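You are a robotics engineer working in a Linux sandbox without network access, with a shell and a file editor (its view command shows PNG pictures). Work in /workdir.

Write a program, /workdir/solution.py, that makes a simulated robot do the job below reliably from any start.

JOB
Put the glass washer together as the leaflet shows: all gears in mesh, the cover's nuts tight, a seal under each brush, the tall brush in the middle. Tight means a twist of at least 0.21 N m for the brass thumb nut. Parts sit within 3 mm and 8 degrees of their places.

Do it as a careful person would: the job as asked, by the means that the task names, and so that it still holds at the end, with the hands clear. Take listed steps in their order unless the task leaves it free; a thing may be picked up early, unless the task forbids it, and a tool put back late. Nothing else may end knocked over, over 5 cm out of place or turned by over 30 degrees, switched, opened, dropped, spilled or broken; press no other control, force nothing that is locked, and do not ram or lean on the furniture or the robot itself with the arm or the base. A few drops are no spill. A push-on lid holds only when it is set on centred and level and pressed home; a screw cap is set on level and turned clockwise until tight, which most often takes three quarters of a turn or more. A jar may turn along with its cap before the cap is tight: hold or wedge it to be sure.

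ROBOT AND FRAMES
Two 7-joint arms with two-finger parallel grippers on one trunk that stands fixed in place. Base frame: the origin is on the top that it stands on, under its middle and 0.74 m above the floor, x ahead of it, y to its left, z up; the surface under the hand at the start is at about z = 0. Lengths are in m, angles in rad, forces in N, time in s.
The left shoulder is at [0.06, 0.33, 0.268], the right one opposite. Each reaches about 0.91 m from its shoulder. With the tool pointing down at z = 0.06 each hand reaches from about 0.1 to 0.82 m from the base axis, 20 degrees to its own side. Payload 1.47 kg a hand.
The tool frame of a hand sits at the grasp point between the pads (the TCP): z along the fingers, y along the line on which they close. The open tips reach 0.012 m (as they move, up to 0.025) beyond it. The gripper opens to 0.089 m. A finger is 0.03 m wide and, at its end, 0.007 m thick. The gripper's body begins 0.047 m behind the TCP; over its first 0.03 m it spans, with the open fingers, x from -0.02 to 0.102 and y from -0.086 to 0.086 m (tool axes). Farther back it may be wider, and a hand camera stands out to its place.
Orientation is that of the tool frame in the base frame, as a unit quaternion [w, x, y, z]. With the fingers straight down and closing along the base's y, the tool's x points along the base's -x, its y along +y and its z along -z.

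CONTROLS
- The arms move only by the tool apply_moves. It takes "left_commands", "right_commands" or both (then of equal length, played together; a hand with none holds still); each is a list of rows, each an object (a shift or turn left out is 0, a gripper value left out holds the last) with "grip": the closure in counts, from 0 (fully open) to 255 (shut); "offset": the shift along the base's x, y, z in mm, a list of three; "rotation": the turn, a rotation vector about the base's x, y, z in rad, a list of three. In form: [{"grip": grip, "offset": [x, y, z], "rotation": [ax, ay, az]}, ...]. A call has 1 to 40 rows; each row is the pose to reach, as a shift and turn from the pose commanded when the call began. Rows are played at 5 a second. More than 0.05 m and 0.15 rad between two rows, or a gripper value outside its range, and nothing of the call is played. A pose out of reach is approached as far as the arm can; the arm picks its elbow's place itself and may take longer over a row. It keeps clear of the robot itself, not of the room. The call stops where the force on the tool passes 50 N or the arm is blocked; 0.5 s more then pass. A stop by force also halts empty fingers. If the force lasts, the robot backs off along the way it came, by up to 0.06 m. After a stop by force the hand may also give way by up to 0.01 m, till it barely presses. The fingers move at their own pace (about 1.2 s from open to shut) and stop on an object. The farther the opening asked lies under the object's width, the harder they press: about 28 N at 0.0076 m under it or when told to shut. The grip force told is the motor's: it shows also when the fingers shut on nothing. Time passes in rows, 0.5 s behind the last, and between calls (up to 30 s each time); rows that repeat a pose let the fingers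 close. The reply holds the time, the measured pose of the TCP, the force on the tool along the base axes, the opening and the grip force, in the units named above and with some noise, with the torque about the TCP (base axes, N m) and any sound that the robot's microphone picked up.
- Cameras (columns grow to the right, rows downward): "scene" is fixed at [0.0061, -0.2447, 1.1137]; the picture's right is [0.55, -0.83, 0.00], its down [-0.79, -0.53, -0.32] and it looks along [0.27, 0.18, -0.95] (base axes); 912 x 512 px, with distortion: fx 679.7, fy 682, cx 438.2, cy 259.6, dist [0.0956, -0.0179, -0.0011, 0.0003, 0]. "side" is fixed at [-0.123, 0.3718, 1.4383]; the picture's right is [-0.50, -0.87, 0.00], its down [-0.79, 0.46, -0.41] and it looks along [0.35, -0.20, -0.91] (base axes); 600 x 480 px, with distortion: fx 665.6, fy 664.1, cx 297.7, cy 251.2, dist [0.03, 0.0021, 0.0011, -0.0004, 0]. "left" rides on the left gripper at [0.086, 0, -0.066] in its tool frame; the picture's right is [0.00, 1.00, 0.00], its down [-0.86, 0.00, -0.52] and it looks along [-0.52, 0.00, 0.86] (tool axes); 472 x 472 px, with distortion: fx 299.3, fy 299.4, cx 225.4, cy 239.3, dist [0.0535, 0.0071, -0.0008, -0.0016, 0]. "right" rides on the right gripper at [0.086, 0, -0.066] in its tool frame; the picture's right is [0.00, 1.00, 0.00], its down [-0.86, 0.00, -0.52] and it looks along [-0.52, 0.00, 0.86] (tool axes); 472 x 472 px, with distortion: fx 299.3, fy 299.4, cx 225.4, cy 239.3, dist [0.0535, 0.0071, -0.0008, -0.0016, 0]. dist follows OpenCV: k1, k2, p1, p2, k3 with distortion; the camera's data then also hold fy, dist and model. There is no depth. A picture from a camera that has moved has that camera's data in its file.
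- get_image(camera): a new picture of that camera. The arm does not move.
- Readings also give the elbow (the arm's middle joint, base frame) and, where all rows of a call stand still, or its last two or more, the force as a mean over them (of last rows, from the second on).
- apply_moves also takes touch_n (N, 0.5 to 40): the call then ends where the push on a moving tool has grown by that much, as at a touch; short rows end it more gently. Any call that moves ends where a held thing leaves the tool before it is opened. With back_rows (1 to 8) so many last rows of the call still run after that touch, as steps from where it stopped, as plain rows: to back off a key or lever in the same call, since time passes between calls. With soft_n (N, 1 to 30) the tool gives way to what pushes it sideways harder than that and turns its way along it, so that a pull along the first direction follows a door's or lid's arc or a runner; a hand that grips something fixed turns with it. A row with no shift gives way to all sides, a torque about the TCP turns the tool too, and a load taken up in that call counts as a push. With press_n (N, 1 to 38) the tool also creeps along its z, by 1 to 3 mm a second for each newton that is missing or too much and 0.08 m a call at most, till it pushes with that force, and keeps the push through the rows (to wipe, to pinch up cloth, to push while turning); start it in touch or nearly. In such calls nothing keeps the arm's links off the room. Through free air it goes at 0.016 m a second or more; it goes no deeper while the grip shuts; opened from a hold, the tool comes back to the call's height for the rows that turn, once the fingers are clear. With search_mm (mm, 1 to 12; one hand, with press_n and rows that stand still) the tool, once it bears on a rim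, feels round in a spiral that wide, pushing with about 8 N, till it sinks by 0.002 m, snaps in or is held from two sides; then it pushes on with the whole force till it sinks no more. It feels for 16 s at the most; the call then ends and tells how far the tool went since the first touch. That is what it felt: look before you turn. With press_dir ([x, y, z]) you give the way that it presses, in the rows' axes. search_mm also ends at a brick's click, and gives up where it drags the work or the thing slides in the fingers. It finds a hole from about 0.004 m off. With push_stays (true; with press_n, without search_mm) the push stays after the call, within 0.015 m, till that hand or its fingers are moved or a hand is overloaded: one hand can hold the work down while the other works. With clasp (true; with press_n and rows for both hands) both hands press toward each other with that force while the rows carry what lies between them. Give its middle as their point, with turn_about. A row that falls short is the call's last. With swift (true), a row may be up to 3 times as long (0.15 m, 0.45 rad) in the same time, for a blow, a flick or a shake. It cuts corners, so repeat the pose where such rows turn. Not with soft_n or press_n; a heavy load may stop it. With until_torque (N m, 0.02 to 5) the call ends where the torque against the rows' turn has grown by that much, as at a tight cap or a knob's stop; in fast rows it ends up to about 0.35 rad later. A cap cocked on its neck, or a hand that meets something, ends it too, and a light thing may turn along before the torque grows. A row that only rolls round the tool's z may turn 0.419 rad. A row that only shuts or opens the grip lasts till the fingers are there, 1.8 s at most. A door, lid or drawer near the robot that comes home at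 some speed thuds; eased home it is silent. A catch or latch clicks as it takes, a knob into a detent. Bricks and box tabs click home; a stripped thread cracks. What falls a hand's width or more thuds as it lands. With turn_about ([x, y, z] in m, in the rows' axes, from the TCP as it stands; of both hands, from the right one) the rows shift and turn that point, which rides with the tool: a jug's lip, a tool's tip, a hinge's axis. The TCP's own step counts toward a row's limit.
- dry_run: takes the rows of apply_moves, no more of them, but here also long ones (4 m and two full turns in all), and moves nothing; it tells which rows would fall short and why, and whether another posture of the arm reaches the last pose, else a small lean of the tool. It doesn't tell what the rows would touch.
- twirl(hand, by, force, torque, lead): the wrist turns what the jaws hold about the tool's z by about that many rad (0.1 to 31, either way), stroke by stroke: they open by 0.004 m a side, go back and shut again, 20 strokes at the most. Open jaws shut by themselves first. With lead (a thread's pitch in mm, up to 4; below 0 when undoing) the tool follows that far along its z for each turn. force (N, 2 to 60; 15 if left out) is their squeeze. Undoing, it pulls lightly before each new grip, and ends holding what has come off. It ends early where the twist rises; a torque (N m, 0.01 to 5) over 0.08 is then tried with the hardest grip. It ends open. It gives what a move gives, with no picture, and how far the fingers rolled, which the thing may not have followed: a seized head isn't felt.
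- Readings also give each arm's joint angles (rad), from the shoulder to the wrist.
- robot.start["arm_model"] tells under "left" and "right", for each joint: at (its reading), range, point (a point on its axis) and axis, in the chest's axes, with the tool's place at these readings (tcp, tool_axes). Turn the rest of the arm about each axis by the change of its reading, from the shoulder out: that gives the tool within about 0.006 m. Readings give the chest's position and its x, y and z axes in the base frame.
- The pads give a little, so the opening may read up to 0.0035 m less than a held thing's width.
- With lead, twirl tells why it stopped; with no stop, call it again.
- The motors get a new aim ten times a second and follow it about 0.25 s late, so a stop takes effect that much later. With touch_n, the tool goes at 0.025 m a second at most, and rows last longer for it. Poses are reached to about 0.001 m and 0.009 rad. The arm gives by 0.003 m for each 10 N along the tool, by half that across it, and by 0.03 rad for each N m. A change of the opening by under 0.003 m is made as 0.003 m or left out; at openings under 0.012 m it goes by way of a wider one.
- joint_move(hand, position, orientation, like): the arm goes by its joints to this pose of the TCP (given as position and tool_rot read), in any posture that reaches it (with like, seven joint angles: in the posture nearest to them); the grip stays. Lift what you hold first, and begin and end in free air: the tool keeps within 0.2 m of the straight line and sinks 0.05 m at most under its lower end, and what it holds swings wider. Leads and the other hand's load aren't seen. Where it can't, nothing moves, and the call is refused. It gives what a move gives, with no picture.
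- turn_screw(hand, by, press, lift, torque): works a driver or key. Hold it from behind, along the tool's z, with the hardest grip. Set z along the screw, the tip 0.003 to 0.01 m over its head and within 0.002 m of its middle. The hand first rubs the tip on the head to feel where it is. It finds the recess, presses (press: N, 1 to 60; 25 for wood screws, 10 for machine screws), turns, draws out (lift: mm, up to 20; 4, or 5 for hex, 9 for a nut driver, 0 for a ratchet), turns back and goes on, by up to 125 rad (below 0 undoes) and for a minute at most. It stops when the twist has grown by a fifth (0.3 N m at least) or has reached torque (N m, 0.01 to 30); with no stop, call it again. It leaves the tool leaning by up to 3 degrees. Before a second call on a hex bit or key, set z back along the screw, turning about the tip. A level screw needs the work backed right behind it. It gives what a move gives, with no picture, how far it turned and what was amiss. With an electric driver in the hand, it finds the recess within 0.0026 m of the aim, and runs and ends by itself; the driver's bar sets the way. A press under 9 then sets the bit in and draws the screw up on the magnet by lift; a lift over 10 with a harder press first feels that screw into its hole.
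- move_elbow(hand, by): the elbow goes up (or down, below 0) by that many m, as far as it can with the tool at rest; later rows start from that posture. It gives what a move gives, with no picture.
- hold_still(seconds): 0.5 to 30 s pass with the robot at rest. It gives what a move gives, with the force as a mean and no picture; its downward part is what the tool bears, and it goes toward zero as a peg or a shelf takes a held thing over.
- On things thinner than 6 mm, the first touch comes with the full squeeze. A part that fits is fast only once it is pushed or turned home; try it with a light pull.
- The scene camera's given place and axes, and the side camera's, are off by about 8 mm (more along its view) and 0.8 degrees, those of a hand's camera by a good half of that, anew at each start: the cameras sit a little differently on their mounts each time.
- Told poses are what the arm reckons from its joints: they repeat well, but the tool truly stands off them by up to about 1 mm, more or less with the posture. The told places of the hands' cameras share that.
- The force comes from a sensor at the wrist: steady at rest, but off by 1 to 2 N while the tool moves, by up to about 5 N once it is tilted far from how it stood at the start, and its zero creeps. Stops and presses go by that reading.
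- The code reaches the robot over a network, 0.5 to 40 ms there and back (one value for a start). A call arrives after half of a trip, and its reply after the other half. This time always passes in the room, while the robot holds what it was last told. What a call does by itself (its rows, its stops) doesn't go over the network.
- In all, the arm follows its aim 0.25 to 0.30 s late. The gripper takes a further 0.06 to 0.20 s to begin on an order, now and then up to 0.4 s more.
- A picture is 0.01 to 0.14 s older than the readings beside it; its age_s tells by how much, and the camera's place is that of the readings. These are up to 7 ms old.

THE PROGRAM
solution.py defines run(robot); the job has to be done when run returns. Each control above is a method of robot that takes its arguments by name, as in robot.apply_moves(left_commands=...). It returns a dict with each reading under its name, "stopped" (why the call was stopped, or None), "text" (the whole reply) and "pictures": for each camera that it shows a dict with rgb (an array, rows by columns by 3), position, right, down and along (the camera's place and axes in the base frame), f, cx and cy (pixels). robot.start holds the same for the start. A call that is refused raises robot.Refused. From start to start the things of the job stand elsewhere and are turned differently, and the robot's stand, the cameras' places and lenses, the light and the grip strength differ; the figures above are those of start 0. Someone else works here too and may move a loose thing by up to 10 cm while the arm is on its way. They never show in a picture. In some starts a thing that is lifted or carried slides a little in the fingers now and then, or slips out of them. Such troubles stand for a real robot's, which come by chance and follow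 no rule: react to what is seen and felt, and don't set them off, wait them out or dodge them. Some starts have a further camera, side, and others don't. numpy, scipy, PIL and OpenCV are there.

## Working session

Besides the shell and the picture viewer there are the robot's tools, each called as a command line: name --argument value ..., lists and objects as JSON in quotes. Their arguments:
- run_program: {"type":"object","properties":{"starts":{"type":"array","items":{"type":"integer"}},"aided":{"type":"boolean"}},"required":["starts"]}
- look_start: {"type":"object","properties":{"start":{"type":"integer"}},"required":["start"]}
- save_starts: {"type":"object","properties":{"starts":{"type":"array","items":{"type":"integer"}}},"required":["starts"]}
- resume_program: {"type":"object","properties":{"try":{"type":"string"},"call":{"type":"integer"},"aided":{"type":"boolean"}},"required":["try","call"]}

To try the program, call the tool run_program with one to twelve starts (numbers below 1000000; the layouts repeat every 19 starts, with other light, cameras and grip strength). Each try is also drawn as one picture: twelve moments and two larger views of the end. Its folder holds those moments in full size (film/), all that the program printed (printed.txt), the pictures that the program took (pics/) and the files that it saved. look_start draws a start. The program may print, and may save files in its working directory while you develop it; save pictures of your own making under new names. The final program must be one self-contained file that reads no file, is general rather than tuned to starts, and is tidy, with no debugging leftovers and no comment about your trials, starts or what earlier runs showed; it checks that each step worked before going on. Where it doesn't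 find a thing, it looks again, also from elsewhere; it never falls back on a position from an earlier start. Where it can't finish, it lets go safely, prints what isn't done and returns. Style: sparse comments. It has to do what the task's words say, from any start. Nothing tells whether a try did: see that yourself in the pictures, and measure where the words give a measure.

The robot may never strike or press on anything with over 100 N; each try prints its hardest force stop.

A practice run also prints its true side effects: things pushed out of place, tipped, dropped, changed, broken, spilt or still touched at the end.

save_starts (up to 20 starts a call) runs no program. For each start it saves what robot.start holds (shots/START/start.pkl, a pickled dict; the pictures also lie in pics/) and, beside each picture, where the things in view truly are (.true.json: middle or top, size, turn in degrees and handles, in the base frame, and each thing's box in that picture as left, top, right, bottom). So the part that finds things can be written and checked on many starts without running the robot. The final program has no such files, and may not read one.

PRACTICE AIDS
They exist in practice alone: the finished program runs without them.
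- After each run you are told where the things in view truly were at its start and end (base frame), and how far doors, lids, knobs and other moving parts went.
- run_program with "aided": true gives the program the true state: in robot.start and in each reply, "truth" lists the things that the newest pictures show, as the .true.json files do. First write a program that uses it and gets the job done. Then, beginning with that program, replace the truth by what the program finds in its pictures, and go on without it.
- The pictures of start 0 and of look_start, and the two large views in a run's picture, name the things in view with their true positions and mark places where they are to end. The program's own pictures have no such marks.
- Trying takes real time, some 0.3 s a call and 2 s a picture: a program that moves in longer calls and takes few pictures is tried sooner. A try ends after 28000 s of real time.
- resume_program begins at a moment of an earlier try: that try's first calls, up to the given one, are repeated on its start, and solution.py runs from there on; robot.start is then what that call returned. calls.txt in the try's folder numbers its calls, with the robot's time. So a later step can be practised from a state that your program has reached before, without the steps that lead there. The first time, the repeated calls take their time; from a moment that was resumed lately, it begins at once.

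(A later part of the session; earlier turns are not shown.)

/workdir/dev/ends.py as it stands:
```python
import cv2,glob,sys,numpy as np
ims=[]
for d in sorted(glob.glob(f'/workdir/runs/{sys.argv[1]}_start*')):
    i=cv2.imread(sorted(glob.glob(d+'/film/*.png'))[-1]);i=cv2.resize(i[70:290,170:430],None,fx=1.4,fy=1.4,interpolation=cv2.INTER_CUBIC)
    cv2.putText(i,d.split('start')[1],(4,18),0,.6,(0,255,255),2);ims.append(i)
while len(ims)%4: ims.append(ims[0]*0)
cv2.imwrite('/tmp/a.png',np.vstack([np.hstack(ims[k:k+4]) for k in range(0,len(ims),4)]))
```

```bash
cd /workdir; python dev/ends.py 032; cat src/f_job.py
```

```text
# ---------------------------------------------------------------- the job

TIGHT = 0.21          # N m
SEATED = 2.4          # how far off its height a nut or seal may be felt
FLAT, FORK = 8, 16.5  # openings that cover a shaft's tip, and that straddle it
HEADINGS = np.arange(-180, 180, 5)
MOST_LEAN = 58


@dataclass(eq=False)
class Seat:
    """A place on the base, with the heights that a part's underside passes on its way there."""
    kind: Kind
    spot: tuple
    hover: float
    entry: float
    rest: float
    home: float
    part: Part = None

    @property
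    def pose(self):
        return upright(*self.spot, self.home)


def leaflet(base):
    """The seats in the order of assembly."""
    deck, boss = RIM + PLATE, RIM + BOSS
    corners = sorted((p for p in PINS if any(p)), key=lambda p: carry(base.pose, (*p, 0))[1])
    low, high = deck + SEAL.height, boss + SEAL.height
    return ([Seat(PINION, DRIVE_PIN, 105, DRIVE_PIN_TOP, FLOOR, FLOOR)]
            + [Seat(GEAR, p, 110, PIN_TOP, FLOOR, FLOOR) for p in PINS]
            + [Seat(COVER, (0, 0), 155, SHAFT_TOP, RIM, RIM)]
            + [Seat(NUT, p, 115, STUD_TOP, STUD_TOP - 8.5, deck + 1.3) for p in STUDS]
            + [Seat(SEAL, p, 165, SHAFT_TOP, SHAFT_TOP - 3.5, deck if any(p) else boss) for p in PINS]
            + [Seat(SHORT_BRUSH, p, 170, SHAFT_TOP, low, low) for p in corners]
            + [Seat(TALL_BRUSH, (0, 0), low + SHORT_BRUSH.height + 15, SHAFT_TOP, high, high)])


def grasp_pose(kind, heading, lean, aside=0):
    """The tool's pose in the frame of a part."""
    tool, slant = tool_pose((0, 0, 0), heading, lean), np.sin(np.radians(lean))
    tip = fingertip(kind.width)
    on_axis = tool[:3, :3] @ (aside - 14 * slant, 0, tip - min(kind.height - kind.hold, 30) / 2)
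    tool[:3, 3] = -on_axis[0], -on_axis[1], kind.hold + 14 * abs(slant) - tip * tool[2, 2]
    return tool


class Job:
    def __init__(self, robot):
        self.bench = Bench()
        self.arms = [Arm(robot, name, self.bench) for name in ('left', 'right')]
        self.busy = None
        self.base_poses = {}  # as each arm reckons it
        self.to_do = []

    def run(self):
        for step, arm in product((self.duck, self.park), self.arms):
            self.persist(step, arm)
        self.persist(self.get_bearings)
        self.to_do = leaflet(self.bench.base)
        while self.to_do:
            self.persist(self.fit, self.to_do[0])
            self.to_do.pop(0)

    def persist(self, step, *arguments):
        for attempt in range(7):
            try:
                if attempt and self.to_do:
                    self.recover()
                return step(*arguments)
            except Trouble as trouble:
                print(f'Setback: {trouble}')
        raise Trouble('too many setbacks')

    def fit(self, seat):
        if not seat.part:
            self.put_on(seat)
        if seat.kind is NUT:
            self.tighten(seat)
        if seat.kind is SEAL:
            self.push_home(seat)

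    # ---- getting about

    def duck(self, arm):
        """Takes the hand down from under the shelf, and the elbow in."""
        goal = spun(arm.aim, -10 * arm.side * arm.joints[6])
        goal[:3, 3] = np.clip(goal[:3, 3], (330, -370, 215), (430, 370, 215))
        free = np.arange(7) != 2
        arm.swing(arm.solve(arm.joints[None] * np.where(free, 1, .5), goal[None], 12, free)[0][0], goal)

    def park(self, arm):
        y = max(330, arm.side * self.bench.base.position[1] + 340) if self.bench.base else 330
        arm.travel(tool_pose((390, arm.side * min(y, self.bench.extent(arm.side) - 130), 230), 0))

    def use(self, arm):
        if self.busy not in (None, arm):
            self.park(self.busy)
        self.busy = arm
        if arm in self.base_poses:
            self.bench.base.pose = self.base_poses[arm]
        return arm

    def nearer_arm(self, position):
        return self.arms[int(position[1] < 0)]

    def easiest(self, arm, tools, discs, rise=0, without=None):
        """The cheapest of some tool poses: its cost and index."""
        tools = np.array(tools)
        costs = self.bench.crowding(tools, discs, 7, without) + self.bench.snagging(tools)
        short = [group[costs[group].argmin()] for group in np.array_split(np.arange(len(tools)), min(len(tools), 12))]
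        costs = costs[short] + arm.postures(tools[short], [rise])[1]
        return costs.min(), short[costs.argmin()]

    # ---- looking

    def overview(self, y, x=360, lean=25):
        arm = self.use(self.nearer_arm((x, y)))
        arm.travel(tool_pose((x, y, 275 + lean), 0, lean), WIDE)
        view = arm.look()
        if arm.mount is MOUNT:
            view.mount = arm.mount = calibrate([view])[0]
        return view

    def get_bearings(self):
        bench = self.bench
        views = [self.overview(side * y, x, lean)
                 for side in (1, -1) for y, x, lean in ((320, 360, 25), (110, 340, 15))]
        bench.trays = find_trays(views)
        if not bench.trays:
            raise Trouble('the trays are not in sight')
        found = find(BASE, views, [], 0)
        for x in (280, 420):
            found = found or find(BASE, [self.overview(y, x, 10) for y in (-160, -40, 40, 160)], [], 0)
        if not found:
            raise Trouble('the base is not in sight')
        bench.base, self.base_poses = found[0], {}
        close_views = [view for arm in self.arms[::-1] for view in self.circle_base(self.use(arm))]
        skew = wrap(sum(arm.side * azimuth(pose[:, 0]) for arm, pose in self.base_poses.items()))
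        if abs(skew) > 2 or apart(*self.base_poses.values()) > 6:
            raise Trouble('the two cameras disagree about the base')
        self.base_poses = {arm: spun(pose, -arm.side * skew / 2) for arm, pose in self.base_poses.items()}
        for view in views:
            view.mount = self.nearer_arm(view.tool[:3, 3]).mount
        self.survey(views + close_views)
        covers = [part for part in bench.loose if part.kind is COVER]
        if not covers:
            raise Trouble('the cover is not in sight')
        bench.mark_leaflet(covers[0])

    def circle_base(self, arm):
        base, views = self.bench.base, []
        for turned, lean, gap in ((130, 0, WIDE), (45, 20, 70), (-45, 20, 50), (-130, 0, 30)):
            heading = azimuth(base.position - arm.shoulder) + turned
            arm.travel(tool_pose(base.position + 220 * UP - 15 * toward(heading), heading, lean), gap)
            views.append(arm.look())
            base.pose, share = measure(views[-1], base, [], 8)
            if share < .5:
                raise Trouble('the base is not where it was')
        ends = carry(base.pose, np.multiply((*DRIVE_PIN, DRIVE_PIN_TOP), [(1, 1, 1), (-1, -1, 1)]))
        glints = sum(sample(cv2.dilate(cv2.morphologyEx(view.channels['glint'], cv2.MORPH_TOPHAT, np.ones((15, 15))),
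                                       np.ones((7, 7))), view.project(ends)) for view in views)
        base.pose = spun(base.pose, 180 * glints.argmax())
        arm.mount, base.pose = calibrate(views, base)
        self.base_poses[arm] = base.pose
        for view in views:
            view.mount = arm.mount
        return views

    def take_stock(self, views):
        """Strikes off the loose parts that are gone, and looks for those that are missing."""
        bench = self.bench
        for part in list(bench.loose):
            others = [other for other in bench.parts() if other is not part]
            _, share, shown = sighting(part, views[-1:], [views[-1].layers(others)], others, 4)
            if shown > .9 and share < .45:
                bench.loose.remove(part)
        on_washer = [(kind, bench.landmark()[1]) for kind in (GEAR, PINION, NUT, SEAL) if self.to_do]
        for kind, z in [(kind, TRAY_TOP - 1) for kind in LOOSE_KINDS] + on_washer:
            if bench.missing(kind):
                found = find(kind, views, bench.parts(), z, bench.support, .64 if self.to_do else .52)
                found = [part for part in found if all(apart(part.pose, place) > 10 for place in bench.doubted)]
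                bench.loose += found[:bench.missing(kind)]

    def survey(self, views=(), near=None):
        """Looks from more and more places, till all parts are found."""
        bench, views = self.bench, list(views)
        across = np.linspace(bench.extent(1) - 190, 190 - bench.extent(-1), 6)
        stations = [(y, x, lean) for x, lean in ((290, 0), (360, 25), (470, 25)) for y in across]
        if near is not None:
            stations.sort(key=lambda s: np.hypot(s[0] - near[1], s[1] + 4 * s[2] - 90 - near[0]))
        if views:
            self.take_stock(views)
        for station in stations:
            if views and not any(map(bench.missing, LOOSE_KINDS)):
                break
            views.append(self.overview(*station))
            self.take_stock(views[-3:])
        bench.doubted = []
        return views

    def track_washer(self):
        """Finds the washer again if it has been moved."""
        bench = self.bench
        x, y, _ = bench.base.position
        for aside in (0, -100, 100):
            view, (landmark, _) = self.overview(y + aside, x + 20, 10), bench.landmark()
            if measure(view, landmark, bench.parts(), 1.5)[1] > .55:
                return
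            for found in find(landmark.kind, [view], bench.loose, landmark.position[2]):
                change = spun(found.pose, 180 * (found.pose[:, 0] @ landmark.pose[:, 0] < 0)) @ inverse(landmark.pose)
                self.base_poses = {arm: change @ pose for arm, pose in self.base_poses.items()}
                return

    def sight_seat(self, view, seat, load):
        """Where a seat is; a bare shaft has some play in the cover."""
        bench, place = self.bench, self.bench.base.pose @ seat.pose
        others = [part for part in bench.assembly() if part.kind is not GEAR or apart(part.pose, place) > 9]
        others += bench.loose + [Part(load.kind, view.tool @ load.pose)]
        if seat.kind in (PINION, GEAR, NUT, SEAL) and measure(view, bench.landmark()[0], others, 1.5)[1] < .45:
            raise Trouble('the washer is not where it was')
        if seat.kind is SEAL:
            pose, share = measure(view, Part(SHAFT, at_height(place, 0)), others, 2)
            if share > .5 and apart(pose, place) < 2.2:
                return at_height(pose, seat.home)
        return place

    # ---- handling

    def plan_grasp(self, arm, part, seat):
        """The cost of the best way to take a part to a seat, and the tool's pose on the part."""
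        kind, plans = part.kind, []
        discs, goal = hand_discs(kind.opening), self.bench.base.pose @ seat.pose
        headings = {PINION: HEADINGS[::9] + 22.5, COVER: HEADINGS[::18]}.get(kind, HEADINGS)
        ways = [(0, 0), (-15, 0), (15, 0), (-30, 0), (30, 0), (40, 0)]
        if kind is SEAL and part.position[2] > RIM:
            ways[1:1] = (0, -7), (0, 7)
        for lean, aside in ways:
            penalty = abs(lean) / (8 if kind.tall else 1) + abs(aside)
            if plans and min(plans)[0] < penalty + 2:
                break
            there, best = self.easiest(arm, [part.pose @ grasp_pose(kind, h, lean, aside) for h in headings], discs,
                                       seat.hover, part)
            here, _ = self.easiest(arm, [goal @ grasp_pose(kind, h, lean) for h in HEADINGS],
                                   hand_discs(kind.width + 8), seat.hover - seat.home)
            plans.append((there + here + penalty, headings[best], lean, aside))
        cost, *way = min(plans)
        return cost, grasp_pose(kind, *way)

    def plan_rescue(self, arm, part):
        """The same for a fallen part, which is to be stood up."""
        kind, plans = part.kind, [(np.inf, None)]
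        tips = box((-15, 15), (-kind.opening / 2, kind.opening / 2), [fingertip(kind.width)])
        ground = max(part.points[:, 2].min(), TRAY_TOP) + .5
        deeper = upright(0, 0, -10 * (tilt_of(part.pose) > 50 and not kind.tall))
        for lean in range(-125, 126, 10):
            tools = [part.pose @ deeper @ grasp_pose(kind, heading, lean) for heading in HEADINGS]
            tools = [raised(tool, max(ground - carry(tool, tips)[:, 2].min(), 0))
                     for tool in tools if abs(tool[2, 1]) < .15 and -32 < lean_of(tool) < MOST_LEAN]
            if tools:
                cost, best = self.easiest(arm, tools, hand_discs(kind.opening), 70, part)
                cost += abs(lean) / 8 + 15 * (not kind.least_lean <= lean <= MOST_LEAN)
                plans.append((cost, inverse(part.pose) @ tools[best]))
        return min(plans, key=lambda plan: plan[0])

    def choose(self, seat, parts, most):
        """The hold and the arm for the part that is easiest to take, and that part; None if all are hemmed in."""
        options = []
        for across, part in product((1, -1), sorted(parts, key=lambda p: p.position[1])):
            if all(cost > (8 if across > 0 else 35) for cost, *_ in options):
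                arm = self.nearer_arm(across * part.position)
                options.append((*self.plan_grasp(arm, part, seat), arm, part))
        cost, *choice = min(options, key=lambda option: option[0])
        return choice if cost < most else None

    def fetch(self, seat):
        """Takes up a part for the seat, after standing elsewhere what is in the way."""
        for most in (50, 50, 80):
            standing = [part for part in self.bench.loose if part.standing]
            parts = [part for part in standing if part.kind is seat.kind]
            if not parts:
                raise Trouble(f'no {seat.kind.name} stands ready')
            choice = self.choose(seat, parts, most)
            if choice:
                return self.take(*choice)
            nearest = sorted((part for part in standing if part.kind.tall and part not in parts),
                             key=lambda part: apart(part.pose, parts[0].pose) - part.kind.height / 2)[:1]
            choice = nearest and self.choose(next(s for s in self.to_do if s.kind is nearest[0].kind), nearest, 50)
            if choice:
                self.take(*choice)
                self.let_go()
                self.bench.snags = []
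        raise Trouble(f'no {seat.kind.name} is within reach')

    def take(self, hold, arm, part):
        bench, kind = self.bench, part.kind

        def grasp():
            return part.pose @ hold

        def check_reached(above):
            if arm.pose[2, 3] > grasp()[2, 3] + above + 2.5:
                raise Trouble(f'the hand met something at the {kind.name}')

        above = kind.height - kind.hold + 30
        bench.snags.append(grasp())  # till the fingers are round the part
        self.use(arm).travel(raised(grasp(), above), kind.opening, above, step=6, touch_n=6)
        check_reached(above + 2)
        bench.loose.remove(part)
        if part.standing:
            pose = find_again(arm.look(), part, bench.parts())
            if pose is None:
                bench.doubted.append(part.pose)
                raise Trouble(f'the {kind.name} is not where it was seen')
            part.pose = pose
            if kind in (SHORT_BRUSH, TALL_BRUSH):
                bench.pegs.append(upright(*part.position))
        arm.settle(raised(grasp(), above - 5), (0, 0, 20))
        arm.lower(grasp()[2, 3], 5, 5)
        check_reached(0)
        bench.snags.pop()
        self.lift(arm, part)
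        return arm

    def lift(self, arm, part):
        for gap in (20, 21, 18, 21, 18) if part.kind is SEAL else (0,):
            if part.kind is SEAL and arm.gap < 19:
                arm.grip(SEAL.opening)
            if arm.squeeze < 1.2:
                arm.grip(gap)
        if abs(arm.gap - part.kind.width) > 7.5 or arm.squeeze < 1.2:
            raise Trouble(f'the fingers missed the {part.kind.name}')
        arm.load = Part(part.kind, inverse(arm.pose) @ part.pose)
        arm.load.pose[1, 3] = 0
        arm.rise(70, step=12)

    def check_load(self, arm, view):
        pose, share = find_held(view, arm.load)
        if share < .5:
            raise Trouble(f'the {arm.load.kind.name} is not in the hand as it should be')
        arm.load.pose = pose

    def insert(self, arm, seat):
        """Brings the load down on its pin, stud or shaft till it rests; gives its pose at home."""
        kind, place = seat.kind, self.bench.base.pose @ seat.pose

        def goal(spin, z):
            return at_height(spun(place, spin), z) @ inverse(arm.load.pose)

        def press():
            beyond = 0 if kind is SEAL else 7  # a seal would tip between the pads
            return arm.lower(goal(spin, seat.rest - beyond)[2, 3], 11) - goal(spin, 0)[2, 3]

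        spins = (0, 180) if kind is COVER else HEADINGS
        spin = spins[self.easiest(arm, [goal(s, seat.home) for s in spins], hand_discs(arm.gap + 8),
                                  seat.hover - seat.home)[1]]
        arm.travel(goal(spin, seat.hover), dip=seat.hover - seat.home)
        for _ in range(3):
            view = arm.look()
            self.check_load(arm, view)
            place = self.sight_seat(view, seat, arm.load)
            arm.settle(goal(spin, seat.entry + 7), arm.load.position)
            z = press()
            if z > seat.entry - 4.5 and kind is not SEAL:
                arm.feel_for_hole()
                z = press()
            for wiggle in (7, -14):
                if kind is GEAR and seat.rest + 6 < z < seat.rest + 18:
                    arm.line(spun(raised(arm.aim, 2), wiggle))
                    z = press()
            if seat.rest - 4 < z < seat.rest + kind.play:
                return spun(place, spin)
            arm.rise(seat.hover - z, step=10)
        raise Trouble(f'the {kind.name} does not go on')

    def put_on(self, seat):
        arm, kind = self.fetch(seat), seat.kind
        place = self.insert(arm, seat)
        arm.load = None
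        arm.grip(kind.width + 8)
        seat.part = Part(kind, inverse(self.bench.base.pose) @ place)
        self.bench.fitted.append(seat.part)
        arm.rise(max(kind.height, seat.entry - seat.rest + 7) - kind.hold + 10, step=15)

    def reach_over(self, seat, gap):
        """Brings a hand over a nut or seal; gives the height at which its fingertips would have that home."""
        arm, top = self.busy, seat.kind.height + fingertip(gap)
        over = at_height(self.bench.base.pose @ seat.part.pose, seat.entry + top + 3)
        if apart(arm.aim, over) < 4 and arm.aim[2, 2] < -.997 and arm.aim[2, 3] > seat.rest + top:
            arm.settle(tool_pose(over[:3, 3], heading_of(arm.aim)), (0, 0, 20))
        else:
            tools = [tool_pose(over[:3, 3], heading) for heading in HEADINGS]
            lows = [at_height(tool, seat.home + top) for tool in tools]
            _, best, arm = min(((*self.easiest(one, lows, hand_discs(36), 60), one) for one in self.arms),
                               key=lambda option: option[0] - 3 * (option[2] is self.busy))
            self.use(arm).travel(tools[best], dip=seat.entry - seat.home)
        arm.grip(gap)
        return arm, seat.home + top

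    def strike_off(self, seat):
        self.bench.fitted.remove(seat.part)
        seat.part = None

    def check_height(self, seat, excess):
        if excess < -SEATED:
            self.strike_off(seat)
            raise Trouble(f'the {seat.kind.name} is not on its seat')
        return excess

    def push_home(self, seat):
        """Presses a seal level and flush with the shaft's tip, then slides it down with forked fingers."""
        arm, home = self.reach_over(seat, FLAT)
        over, at_rest, flush = arm.aim, arm.wrench, seat.entry + fingertip(FLAT)
        for force, drag in ((14, 2.5), (14, 5), (18, 7), (22, 7)):
            arm.bear_down(flush + 1, force, 3, at_rest)
            if arm.pose[2, 3] < flush + 5:
                break
            # A cocked seal comes level when its top is drawn toward the high side.
            arm.line(frame(drag * toward(azimuth((arm.wrench - at_rest)[3:]) + 90)) @ arm.aim, 2)
            arm.rise(over[2, 3] - arm.aim[2, 3], step=10)
            arm.line(over)
        arm.bear_down(flush + 1, 34, 3, at_rest)
        felt = (arm.wrench - at_rest)[2] > 2.5
        arm.line(over, 10)
        arm.grip(FORK)
        arm.bear_down(home + 1, 36, 10, at_rest)
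        arm.rise(-2.5)
        excess = arm.pose[2, 3] - home
        arm.line(over, 15, gap=FORK + 6)
        if not felt and not seal_shows(arm.look(), raised(self.bench.base.pose @ seat.part.pose, excess)):
            self.strike_off(seat)
            raise Trouble('the seal fell off its shaft')
        if self.check_height(seat, excess) > SEATED:
            raise Trouble('the seal does not go home')

    def stroke(self, arm, lowest):
        """How far the hand may roll to either side of where it is."""
        ends = []
        for way in (1, -1):
            joints, costs = arm.joints[None], []
            for angle in range(0, 131, 10):
                tool = spun(arm.aim, way * angle)
                joints = arm.solve(joints, tool[None], 2)[0]
                crowding = self.bench.crowding(at_height(tool, lowest)[None], hand_discs(36), 5)
                costs.append(arm.strain(joints)[0] + crowding[0])
            ends.append(way * 10 * (np.cumprod(np.array(costs) < costs[0] + 3).sum() - 1))
        return ends

    def screw_down(self, arm, lowest):
        """Turns the nut between the fingers clockwise, stroke by stroke; tells whether it got tight."""
        def roll(by, sink=0, **options):
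            shares = np.linspace(0, 1, int(abs(by) / 22) + 2)[1:]
            return arm.follow([raised(spun(arm.aim, by * s), -sink * s) for s in shares], **options)

        middle = heading_of(arm.aim)
        first, last = self.stroke(arm, lowest)
        for _ in range(25):
            roll(first - wrap(heading_of(arm.aim) - middle))
            at_rest = arm.wrench[5]
            arm.grip(0)
            if abs(arm.gap - NUT.width) > 3.5:
                raise Trouble('the fingers missed the nut')
            if roll(last - first, min(THREAD * (first - last) / 360, arm.aim[2, 3] - lowest), until_torque=.15):
                for twist in at_rest + TIGHT * np.linspace(1.45, 1.15, 20):  # weak fingers slip before the most
                    if roll(-3, until_torque=max(twist + .03 - arm.wrench[5], .08)) or arm.wrench[5] > twist:
                        roll(-2.5)  # a stopped hand springs back
                        return True
            arm.grip(NUT.width + 8)
        return False

    def feel_nut(self, seat):
        """How far above home a nut is."""
        arm, home = self.reach_over(seat, FORK)
        excess = arm.lower(home - 5, 4, 5) - home
        arm.rise(4)
        return self.check_height(seat, excess)

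    def tighten(self, seat):
        excess = self.feel_nut(seat)
        arm, lowest = self.busy, seat.home + NUT.hold + fingertip(NUT.width)
        arm.grip(NUT.width + 8)
        arm.lower(lowest + excess, 5, 5)
        tight = self.screw_down(arm, lowest)
        arm.grip(NUT.width + 8)
        arm.rise(25, step=15)
        if self.feel_nut(seat) > SEATED or not tight:
            raise Trouble('the nut does not get tight')
        arm.rise(16)

    # ---- setbacks

    def set_down(self, arm):
        """Puts the load on a tray: upright if the hold allows it, else ready for a better hold."""
        bench, load, hold = self.bench, arm.load, inverse(arm.load.pose)
        lean, next_hold = np.clip(lean_of(hold), load.kind.least_lean - 3, MOST_LEAN), hold
        if load.kind.tall and lean != lean_of(hold):
            next_hold = grasp_pose(load.kind, heading_of(hold) + 180 * (lean > 0), load.kind.least_lean)
            lean = lean_of(arm.pose)
        tool = tool_pose(hold[:3, 3], heading_of(hold), lean)
        points = carry(tool, load.points)
        tool[:3, 3] -= *(points.min(0) + points.max(0))[:2] / 2, points[:, 2].min()
        if load.kind is COVER:
            place, spins = bench.cover_place, (0, 180)
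        else:
            place, spins = bench.free_place(upright(380, arm.side * 250)), HEADINGS[::2]
        tools = np.array([spun(place, spin) @ tool for spin in spins])
        costs = [bench.crowding(poses, discs, 14) + arm.postures(poses, [100])[1]
                 for poses, discs in ((tools, arm.discs()), (tools @ load.pose @ next_hold, hand_discs(arm.gap + 10)))]
        tool = tools[sum(costs).argmin()]
        arm.travel(raised(tool, 40), dip=40, step=6, touch_n=6)
        arm.lower(tool[2, 3] - 10, 5)
        bench.loose.append(Part(load.kind, tool @ load.pose))

    def let_go(self):
        arm = self.busy
        if arm.load:
            self.set_down(arm)
        arm.load = None
        if arm.squeeze > .8:
            arm.grip(min(arm.gap + 10, WIDE))
        arm.head_for(raised(arm.aim, np.clip(210 - arm.aim[2, 3], 15, 110)), 20)

    def rescue(self, kind, views):
        """Looks for a part that has fallen over and puts it on a tray; gives where, if it did."""
        bench, plans = self.bench, []
        part = find_fallen(kind, views, bench.parts(), bench.landing_heights())
        can_wait = any(other.kind is kind for other in bench.loose)
        if part:
            bench.loose.append(part)
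        if not part or part.standing:
            return None
        arm = self.nearer_arm(bench.cover_place[:3, 3] if kind is COVER else part.position)
        for penalty, form in ((0, kind), (15, BY_THE_BULK.get(kind, kind))):
            part.kind = form
            cost, hold = self.plan_rescue(arm, part)
            plans.append((cost + penalty, hold, form))
        cost, hold, part.kind = min(plans, key=lambda plan: plan[0])
        if cost > (45 if can_wait else 80):
            return None
        self.take(hold, arm, part)
        self.let_go()
        return bench.loose.pop().position

    def recover(self):
        bench, kind, near = self.bench, self.to_do[0].kind, self.busy.pose[:3, 3]
        self.let_go()
        self.track_washer()
        for _ in range(4):
            bench.loose = [part for part in bench.loose if part.standing and part.kind in LOOSE_KINDS]
            views = self.survey(near=near)
            near = self.rescue(kind, views) if bench.missing(kind) else None
            if near is None:
                return

    def stand_clear(self):
        if self.busy:
            self.let_go()
            self.park(self.busy)


def run(robot):
    job = Job(robot)
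    try:
        job.run()
    except Trouble:
        print('Not done:', ', '.join(seat.kind.name for seat in job.to_do) or 'any of the assembly')
    try:
        job.stand_clear()
    except Trouble as trouble:
        print(f'The hands are not clear: {trouble}')
```

View /workdir/runs/032_start330/film.png

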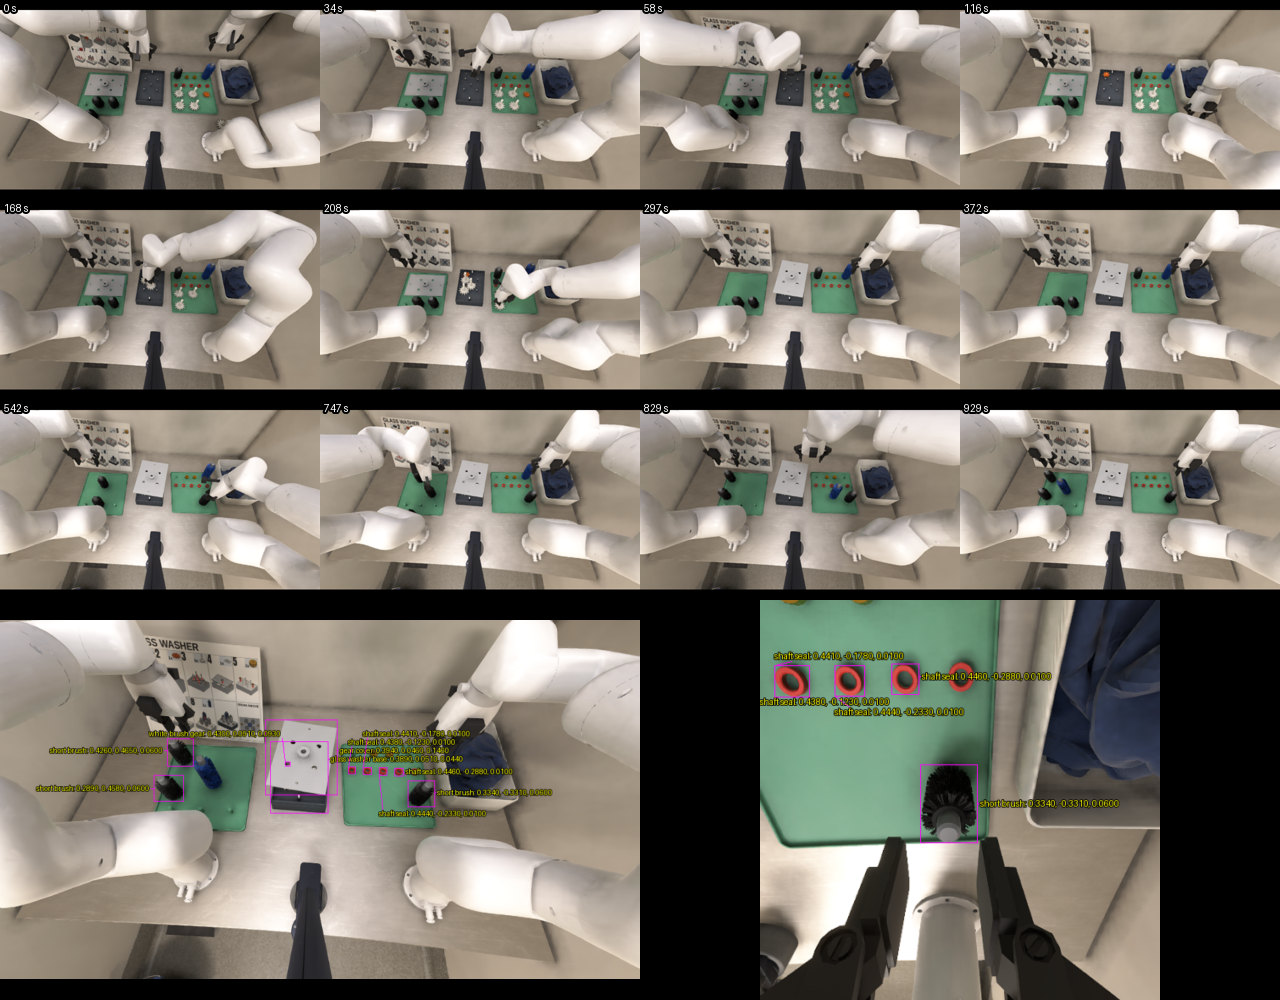

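View /tmp/a.png

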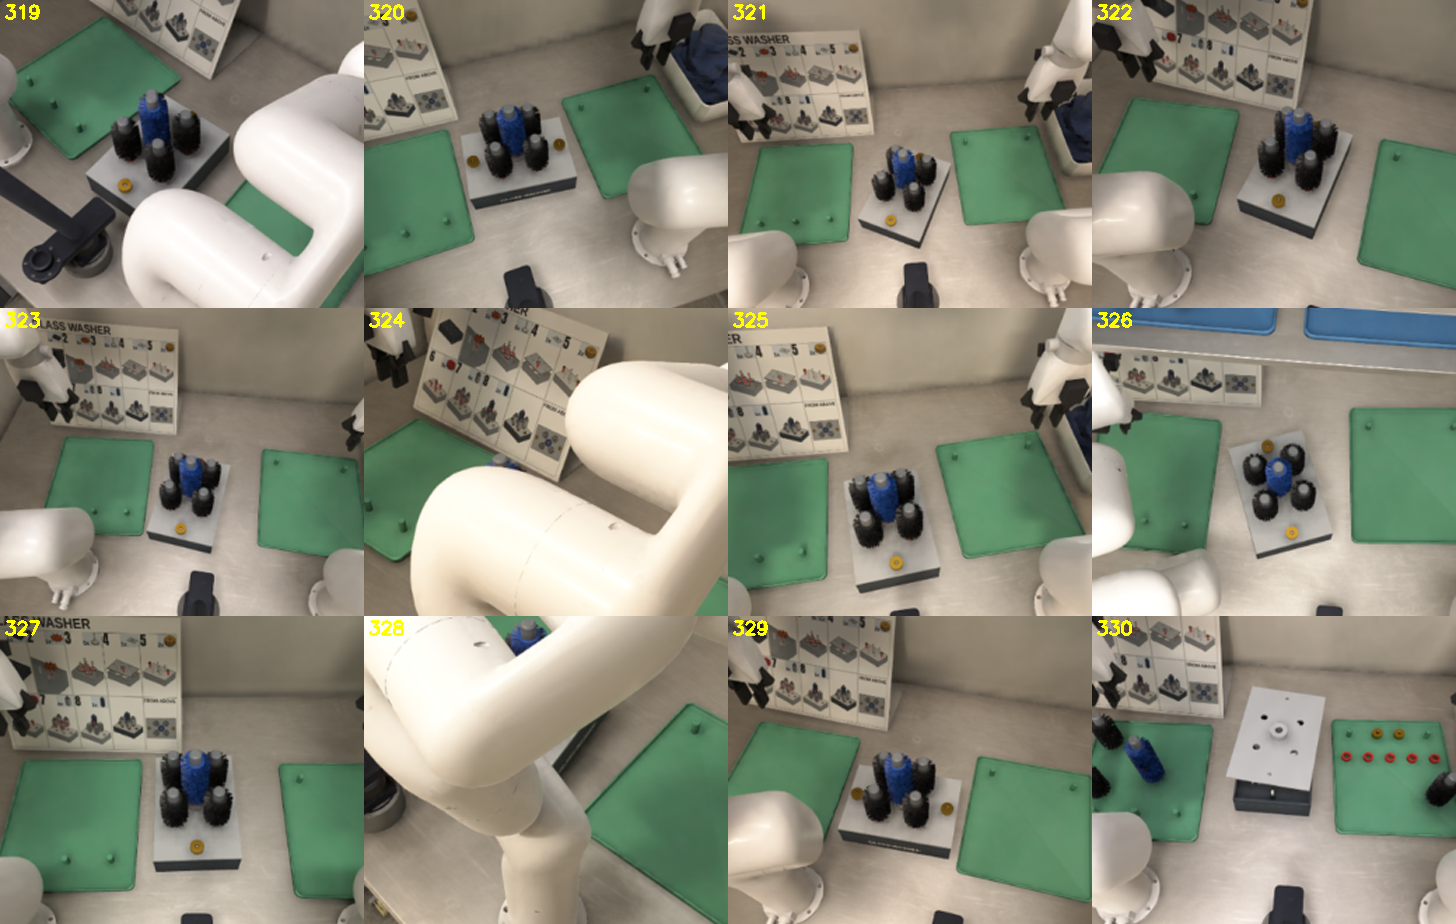

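```bash
cd /workdir && cat src/d_bench.py src/e_arm.py
```

```text
# ---------------------------------------------------------------- the bench

NICHE_WIDTH, NICHE_FRONT, NICHE_HEIGHT = 490, 303, 607  # room that the arms may count on, before they see more
TRUNK = [block(30, 80, half=(55, 0)), block(25, 600), block(56, 330, (60, 330)), block(56, 330, (60, -330))]


class Bench:
    """What is known to stand where."""

    def __init__(self):
        self.base = None
        self.loose = []
        self.fitted = []  # posed in the frame of the base
        self.trays = []
        self.furniture = []
        self.cover_place = None
        self.pegs = []  # left bare by the brushes
        self.snags = []  # tool poses of grasps that failed
        self.doubted = []  # places where a close look did not find the part

    def mark_leaflet(self, cover):
        """The leaflet leans back from just behind the cover's tray, with the wall behind it."""
        steps = [block(0, top, (215 + top / 2.2, 0), (120, 270)) for top in range(60, 361, 60)]
        self.cover_place = cover.pose
        self.furniture = [(upright(*cover.position[:2]), steps + [block(0, 600, (500, 0), (190, 1500))])]

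    def landing_heights(self):
        """For the cells of the grid between the robot and the leaflet, the most that a fallen part can rest at."""
        x, y, _ = np.moveaxis(GRID, -1, 0)
        behind = (x > self.cover_place[0, 3] + 130) & (abs(y - self.cover_place[1, 3]) < 260)
        inside = (x > np.where(abs(y) < 70, 170, 100)) & (y < self.extent(1)) & (-y < self.extent(-1))
        return np.select([behind | ~inside, within(GRID, self.base.pose, BASE_HALF)], [-np.inf, SHAFT_TOP], 20)

    def assembly(self):
        return [Part(part.kind, self.base.pose @ part.pose) for part in self.fitted]

    def parts(self):
        return ([self.base] if self.base else []) + self.assembly() + self.loose

    def missing(self, kind):
        return kind.count - sum(part.kind is kind for part in self.fitted + self.loose)

    def landmark(self):
        """What shows where the washer stands, and the height of what falls onto it."""
        covers = [part for part in self.assembly() if part.kind is COVER]
        return (covers[0], RIM + PLATE) if covers else (self.base, FLOOR)

    def support(self, pose):
        if within(pose[:3, 3], self.base.pose, BASE_HALF):
            return self.landmark()[1]
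        return TRAY_TOP * any(within(pose[:3, 3], *tray) for tray in self.trays)

    def free_place(self, near):
        """A place on a tray with room round it, not too close to a shoulder."""
        def merit(place):
            gaps = [apart(place, part.pose) - part.kind.radius for part in self.parts()]
            cramped = max(260 - apart(place, upright(60, 330 * np.sign(place[1, 3]))), 0) / 3
            return min([110] + gaps + [2 * apart(place, peg) for peg in self.pegs]) - apart(place, near) / 15 - cramped

        return max((at @ upright(x, y, TRAY_TOP) for at, half in self.trays
                    for x, y in product(*np.linspace(50 - half, half - 50, 11).T)), key=merit)

    def extent(self, side):
        """How far to the left (1) or right (-1) there is room."""
        edges = [side * carry(at, box((-w, w), (-h, h), [0]))[:, 1] for at, (w, h) in self.trays]
        return max([NICHE_WIDTH] + [edge.max() + 170 for edge in edges])

    def snagging(self, tools):
        """A cost for each tool pose, for trying again where a grasp failed."""
        cost = np.zeros(len(tools))
        for snag in self.snags:
            shift, swing = length((tools - snag)[:, :2, 3]), length((tools - snag)[:, :3, 0])
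            cost += 10 * (shift < 20) + np.maximum(15 - shift - 80 * swing, 0)
        return cost

    def crowding(self, tools, discs, margin, without=None):
        """A cost for each tool pose, for coming near known things or low over unknown ground."""
        groups = [(at, [block(0, -99, half=half), *rim(half[0] - 4, half[1] - 4, 4, 14)]) for at, half in self.trays]
        for part in self.parts():
            at, blocks = part.room
            groups.append((at, [(*blocks[0][:5], -99)] if part is without else blocks))
        groups += [(upright(0, 0), TRUNK)] + [(at, [block(5, 30)]) for at in self.pegs]
        points = tools[:, None, :3, 3] + discs[:, :3] @ tools[:, :3, :3].transpose(0, 2, 1)
        points[..., 2] -= np.outer(1 - tools[:, 2, 2] ** 2, discs[:, 3])
        cost, outside = np.zeros(len(tools)), np.inf
        for index, (pose, blocks) in enumerate(groups + self.furniture):
            local = carry(inverse(pose), points)
            for x, y, w, h, radius, top in blocks:
                beside = length(np.maximum(abs(local[..., :2] - (x, y)) - (w, h), 0)) - radius
                outside = np.minimum(outside, beside) if index < len(groups) else outside
                clearance = np.maximum(beside - discs[:, 3], local[..., 2] - top).min(1)
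                cost += np.maximum(1 - clearance / margin, 0) ** 2 * 10 + np.interp(clearance, (-1, 1), (10, 0))
        unknown = np.interp(outside + np.minimum(discs[:, 3], 26), (15, 35, 70, 300), (-99, 120, 135, 170))
        return cost + np.maximum(unknown - points[..., 2], 0).max(1) / 8


# ---------------------------------------------------------------- the arms

WIDE = 88.9


class Arm:
    def __init__(self, robot, name, bench):
        self.robot, self.name, self.bench = robot, name, bench
        self.side = 1 if name == 'left' else -1
        model = {key: np.array(value) for key, value in robot.start['arm_model'][name].items()}
        chest = frame(1000 * np.array(robot.start['chest position']), np.array(robot.start['chest axes']).T)
        self.axes = model['axis'] @ chest[:3, :3].T
        self.pivots = carry(chest, 1000 * model['point'])
        self.home = chest @ frame(1000 * model['tcp'], model['tool_axes'].T)
        self.home_joints, self.limits = model['at'], model['range'].T
        self.shoulder = self.pivots[0]
        self.mount = MOUNT
        self.load = None  # posed in the tool frame
        self.barred = []  # postures in which the arm met something
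        self.read(robot.start)
        self.aim = self.pose

    def read(self, reply):
        def value(key):
            return np.array(reply[f'{self.name}_{key}'])

        self.pose = frame(1000 * value('position'), Rotation.from_quat(np.roll(value('tool_rot'), -1)).as_matrix())
        self.gap, self.joints = 1000 * float(value('finger_gap')), value('joint angles')
        self.wrench, self.squeeze = np.r_[value('contact_force'), value('ft_torque')], value('grip_force')

    def chain(self, joints):
        """Tool poses, joint axes and pivots for rows of joint angles."""
        link, axes, pivots = np.tile(np.eye(4), (len(joints), 1, 1)), [], []
        for axis, pivot, angles in zip(self.axes, self.pivots, (joints - self.home_joints).T):
            axes.append(link[:, :3, :3] @ axis)
            pivots.append(link[:, :3, :3] @ pivot + link[:, :3, 3])
            link[:, :3, :3] = link[:, :3, :3] @ Rotation.from_rotvec(np.outer(angles, axis)).as_matrix()
            link[:, :3, 3] = pivots[-1] - link[:, :3, :3] @ pivot
        return link @ self.home, np.stack(axes, 1), np.stack(pivots, 1)

    def solve(self, joints, goals, rounds, free=1):
        """Follows the goals with the least change of the joints; also gives what is left and the last Jacobian."""
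        for _ in range(rounds):
            tools, axes, pivots = self.chain(joints)
            turns = Rotation.from_matrix(goals[:, :3, :3] @ tools[:, :3, :3].transpose(0, 2, 1)).as_rotvec()
            error = np.c_[(goals - tools)[:, :3, 3] / 300, turns]
            slopes = np.dstack([np.cross(axes, tools[:, None, :3, 3] - pivots) / 300, axes]).transpose(0, 2, 1) * free
            back = slopes.transpose(0, 2, 1)
            step = (back @ np.linalg.solve(slopes @ back + 1e-4 * np.eye(6), error[..., None]))[..., 0]
            joints = joints + step / np.maximum(abs(step).max(1, keepdims=True) / .3, 1)
        return joints, 300 * length(error), slopes

    def margin(self, joints):
        return np.minimum(joints - self.limits[0], self.limits[1] - joints).min(1)

    def strain(self, joints):
        """A cost for each posture, for leaving the room, stretching or nearing a joint's end."""
        tools, axes, pivots = self.chain(joints)
        elbow, wrist = pivots[:, 3], pivots[:, 5]
        forearm = axes[:, 4] * np.sign(((elbow - wrist) * axes[:, 4]).sum(1, keepdims=True))
        balls = [(elbow - 55 * axes[:, 3], 58), (elbow + 15 * axes[:, 3], 58),
                 (wrist - 52 * axes[:, 5], 62), (wrist + 80 * forearm - 35 * axes[:, 5], 58),
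                 *[(wrist + d * forearm, r) for d, r in ((0, 55), (60, 64), (120, 74), (180, 76), (240, 70))],
                 *[(tools[:, :3] @ (x, 0, z, 1), r) for x, z, r in ((0, -235, 45), (0, -60, 90), (90, -66, 25))]]
        extents, cost = (self.bench.extent(1), self.bench.extent(-1)), 0
        for centre, radius in balls:
            x, y, z = centre.T
            ahead, above = x - NICHE_FRONT, z - NICHE_HEIGHT
            shelf = np.maximum(np.minimum(ahead, above), 0) - np.hypot(np.minimum(ahead, 0), np.minimum(above, 0))
            robot = np.maximum(105 - np.hypot(x - self.shoulder[0], y + self.shoulder[1]), 65 - np.hypot(x, y))
            room = np.max([shelf, y - extents[0], -y - extents[1]], 0)
            cost = np.maximum(cost, np.maximum(2.5 * (radius + room), radius + robot))
        cameras = tools[:, :2] @ MOUNT[:, 3]
        cost = cost + np.maximum(185 - length(cameras - self.shoulder[:2] * (1, -1)), 0) / 2
        # Leaning far back with the wrist wound up, the arm would swing its elbow out by itself.
        cost = cost + 60 * np.maximum(-1 - joints[:, 1], 0) * np.maximum(joints[:, 6] ** 2 - 1.8, 0)
        for posture in self.barred:
            cost = cost + 25 * np.maximum(1 - length((joints - posture)[:, :6]) / .6, 0)
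        return cost + 200 * np.maximum(.15 - self.margin(joints), 0) + 20 * np.maximum(1 - joints[:, 3], 0)

    def postures(self, goals, rises=()):
        """For each tool pose, the best way to hold the elbow for it and for rises from it, and its cost."""
        way = np.sign(self.axes[0, 2])
        outward = azimuth((goals[:, :3, 3] - 250 * goals[:, :3, 2] - self.shoulder).T)
        joints = np.tile([0, -.2, 0, 2.2, 0, 1.2, 0], (len(goals), 1))
        joints[:, 0] = way * np.radians(outward)
        joints[:, 6] = -way * np.radians(wrap(azimuth(goals[:, :3, 1].T) + 90 - outward))
        joints, _, _ = self.solve(joints, goals, 12, np.arange(7) != 2)
        count, goals, joints = len(goals), np.tile(goals, (2, 1, 1)), np.tile(joints, (2, 1))
        swing, options = np.outer(np.repeat([1, -1], count), np.eye(7)[2]), []
        for step in range(13):
            joints, miss, slopes = self.solve(joints, goals, 3)
            reached = [(joints, miss)] + [self.solve(joints, raised(goals, rise), 4)[:2] for rise in rises]
            cost = np.max([self.strain(angles) + np.maximum(short - 1, 0) for angles, short in reached], 0)
            options += [np.c_[cost + .4 * step, joints].reshape(2, count, 8)]
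            idle = np.linalg.svd(slopes)[2][:, -1]
            swing = idle * np.where((idle * swing).sum(1, keepdims=True) < 0, -1, 1)
            joints = joints + .22 * swing
        options = np.vstack(options)
        best = options[options[..., 0].argmin(0), np.arange(count)]
        return best[:, 1:], best[:, 0] + best[:, 7] ** 2 / 3

    def discs(self):
        discs = hand_discs(self.gap)
        if self.load:
            ends = carry(self.load.pose, [(0, 0, 0), (0, 0, self.load.kind.height)])
            edge = self.load.points[:48:4]
            discs = np.vstack([discs, np.c_[ends, [self.load.kind.radius] * 2], np.c_[edge, np.zeros(len(edge))]])
        return discs

    def route(self, goal, dip):
        """Postures to swing through: from above where the tool is to above the goal."""
        def hazard(stops):
            joints = np.vstack([np.linspace(a, b, 22) for a, b in zip(stops, stops[1:])])
            tools = self.chain(joints)[0]
            costs = self.strain(joints) + 2 * self.bench.crowding(tools, self.discs(), 14)
            effort = tools[:, 2, 3].mean() / 60 + len(stops) + 100 * max(stops[1:, 3].max() - 2.92, 0)
            return costs.max() - min(costs[0], present) + costs.mean() / 2 + effort

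        present = self.strain(self.joints[None])[0]
        posture, awkward = self.postures(goal[None], (-dip, np.clip(240 - goal[2, 3], 0, 80)))
        if self.margin(self.solve(posture, raised(goal, -dip)[None], 4)[0])[0] < .02 or awkward[0] > 70:
            raise Trouble(f'the {self.name} arm cannot reach there')
        ends = np.vstack([self.joints, posture])
        heights = range(70, 390, 20)
        lifts = np.array([at_height(end, max(z, end[2, 3])) for z in heights for end in (self.pose, goal)])
        routes = list(self.solve(np.tile(ends, (len(heights), 1)), lifts, 7)[0].reshape(-1, 2, 7))
        best = min(routes, key=hazard)
        if hazard(best) > 10:
            detours = [(stops, at_height(frame((x, 0, 0)) @ middle, max(z, 200, goal[2, 3])))
                       for stops, middle, z in zip(routes, self.chain(np.mean(routes, 1))[0], heights)
                       for x in (-120, -60, 0, 90)]
            vias = self.postures(np.array([pose for _, pose in detours]))[0]
            best = min([best] + [np.insert(stops, 1, via, 0) for (stops, _), via in zip(detours, vias)], key=hazard)
        return best, hazard(best)

    def joint_order(self, joints, pose):
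        return {'hand': self.name, 'position': (pose[:3, 3] / 1000).tolist(), 'like': joints.tolist(),
                'orientation': np.roll(Rotation.from_matrix(pose[:3, :3]).as_quat(), 1).tolist()}

    def command(self, control, **arguments):
        """Runs a control; tells why it stopped early, if it did. A blocked arm goes back."""
        way_back = self.joint_order(self.joints, self.pose)
        try:
            reply = getattr(self.robot, control)(**arguments)
        except self.robot.Refused as refusal:
            raise Refusal(f'the {self.name} arm refused a move: {refusal}') from None
        self.read(reply)
        stopped, short = reply['stopped'] or '', 'out of reach' in reply['text']
        if 'blocked' in stopped or short:
            self.barred.append(self.joints)
        if 'blocked' in stopped:
            with suppress(self.robot.Refused):
                self.read(self.robot.joint_move(**way_back))
        if stopped or short:
            self.aim = self.pose
        if 'blocked' in stopped or 'its limit' in stopped:
            raise Trouble(stopped)
        if short:
            raise Refusal(f'the {self.name} arm fell short')
        if self.load and (self.gap < self.load.kind.width - 9 or self.squeeze < .4):
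            lost, self.load = self.load, None
            raise Trouble(f'the {lost.kind.name} slipped out of the hand')
        return stopped

    def follow(self, poses, gap=None, **options):
        """Plays poses as rows; tells whether they ended at a touch."""
        rows = [{'offset': (pose - self.aim)[:3, 3].tolist(), 'rotation': turn_between(self.aim, pose).tolist()}
                for pose in poses]
        if gap is not None:
            rows[0]['grip'] = float(np.clip(255 * (1 - gap / WIDE), 0, 255))
        stopped = self.command('apply_moves', **{f'{self.name}_commands': rows}, **options)
        if 'left the tool' in stopped:  # also told when a light hold merely eases
            nearest = np.argmin([length((pose - self.pose)[:3, 3]) + 50 * length(turn_between(self.pose, pose))
                                 for pose in poses])
            return self.follow(poses[nearest:], gap, **options)
        if not stopped:
            self.aim = poses[-1]
        return bool(stopped)

    def line(self, goal, step=35, **options):
        shift, swing = (goal - self.aim)[:3, 3], turn_between(self.aim, goal)
        count = min(int(max(length(shift) / step, length(swing) / .14)) + 1, 40)
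        return self.follow([nudged(self.aim, np.r_[shift, 1000 * swing] * k / count) for k in range(1, count + 1)],
                           **options)

    def head_for(self, goal, step=35):
        """Goes in a straight line, as far as the arm can."""
        with suppress(Refusal):
            self.line(goal, step)

    def rise(self, by, **options):
        self.line(raised(self.aim, by), **options)

    def lower(self, z, force, step=3):
        """Goes straight down to a height or a touch; gives the height reached."""
        start = self.aim
        if self.line(at_height(start, z), step, touch_n=force):
            self.aim = at_height(start, self.pose[2, 3])
        return self.pose[2, 3]

    def bear_down(self, z, force, step, at_rest):
        """Pushes down step by step to a height or a force, giving way sideways."""
        for _ in range(30):
            push = (self.wrench - at_rest)[:3]
            if self.pose[2, 3] < z or push[2] > force:
                return
            sink = min(.3 * (force + 6 - push[2]), step, self.pose[2, 3] - z + 1.5)
            self.line(frame(push * (.25, .25, 0) - sink * UP) @ self.aim, 3)

    def feel_for_hole(self):
        self.follow([self.aim] * 2, press_n=8, press_dir=[0, 0, -1], search_mm=4)
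        self.aim = self.pose

    def grip(self, gap):
        self.follow([self.aim], gap)

    def swing(self, joints, goal, splits=2):
        """Goes to a posture by the joints; failing that in stages, and the last bit in a straight line."""
        try:
            stopped = self.command('joint_move', **self.joint_order(joints, goal))
        except Refusal:
            stopped = True
        if stopped and splits:
            halfway = (self.joints + joints) / 2
            self.swing(halfway, self.chain(halfway[None])[0][0], splits - 1)
            self.swing(joints, goal, splits - 1)
        elif stopped:
            self.head_for(goal)
        else:
            self.aim = goal if length((goal - self.pose)[:3, 3]) < 3 else self.pose

    def climb(self, z):
        """Goes straight up, or else turned or shifted away from the rest of the robot."""
        for turned, ahead in ((0, 0), (-40 * np.sign(heading_of(self.aim)), 0), (0, 60)):
            self.head_for(frame((ahead, 0, 0)) @ spun(at_height(self.aim, z), turned))
            if self.pose[2, 3] > z - 6:
                return
        raise Trouble(f'the {self.name} hand cannot rise')

    def travel(self, goal, gap=None, dip=0, **descent):
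        """Goes to a pose, in a posture from which the tool can sink by the dip."""
        stops, hazard = self.route(goal, dip)
        if hazard > 85:
            raise Trouble(f'the {self.name} arm has no clear way')
        tools = self.chain(stops)[0]
        tools[-1] = at_height(goal, max(tools[-1, 2, 3] - 1, goal[2, 3]))
        if tools[0, 2, 3] > self.pose[2, 3] + 3:
            self.climb(tools[0, 2, 3])
        for joints, tool in zip(stops[1:], tools[1:]):
            self.swing(joints, tool)
        if length((goal - self.aim)[:3, 3]) > .5 or (gap is not None and abs(gap - self.gap) > 3):
            self.line(goal, gap=gap, **descent)

    def settle(self, goal, point):
        """Goes to a pose nearby, and trims the aim till a point that rides with the tool is where it should be."""
        self.line(goal, 15)
        for _ in range(2):
            error = (carry(goal, point) - carry(self.pose, point)) * (1, 1, 0)
            if length(error) < .75:
                break
            self.line(frame(error) @ self.aim)

    def look(self):
        self.command('hold_still', seconds=.5)
        picture = self.robot.get_image(camera=self.name)['pictures'][self.name]
        return View(picture, self.pose[:3, 3], self.gap, self.mount)
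```

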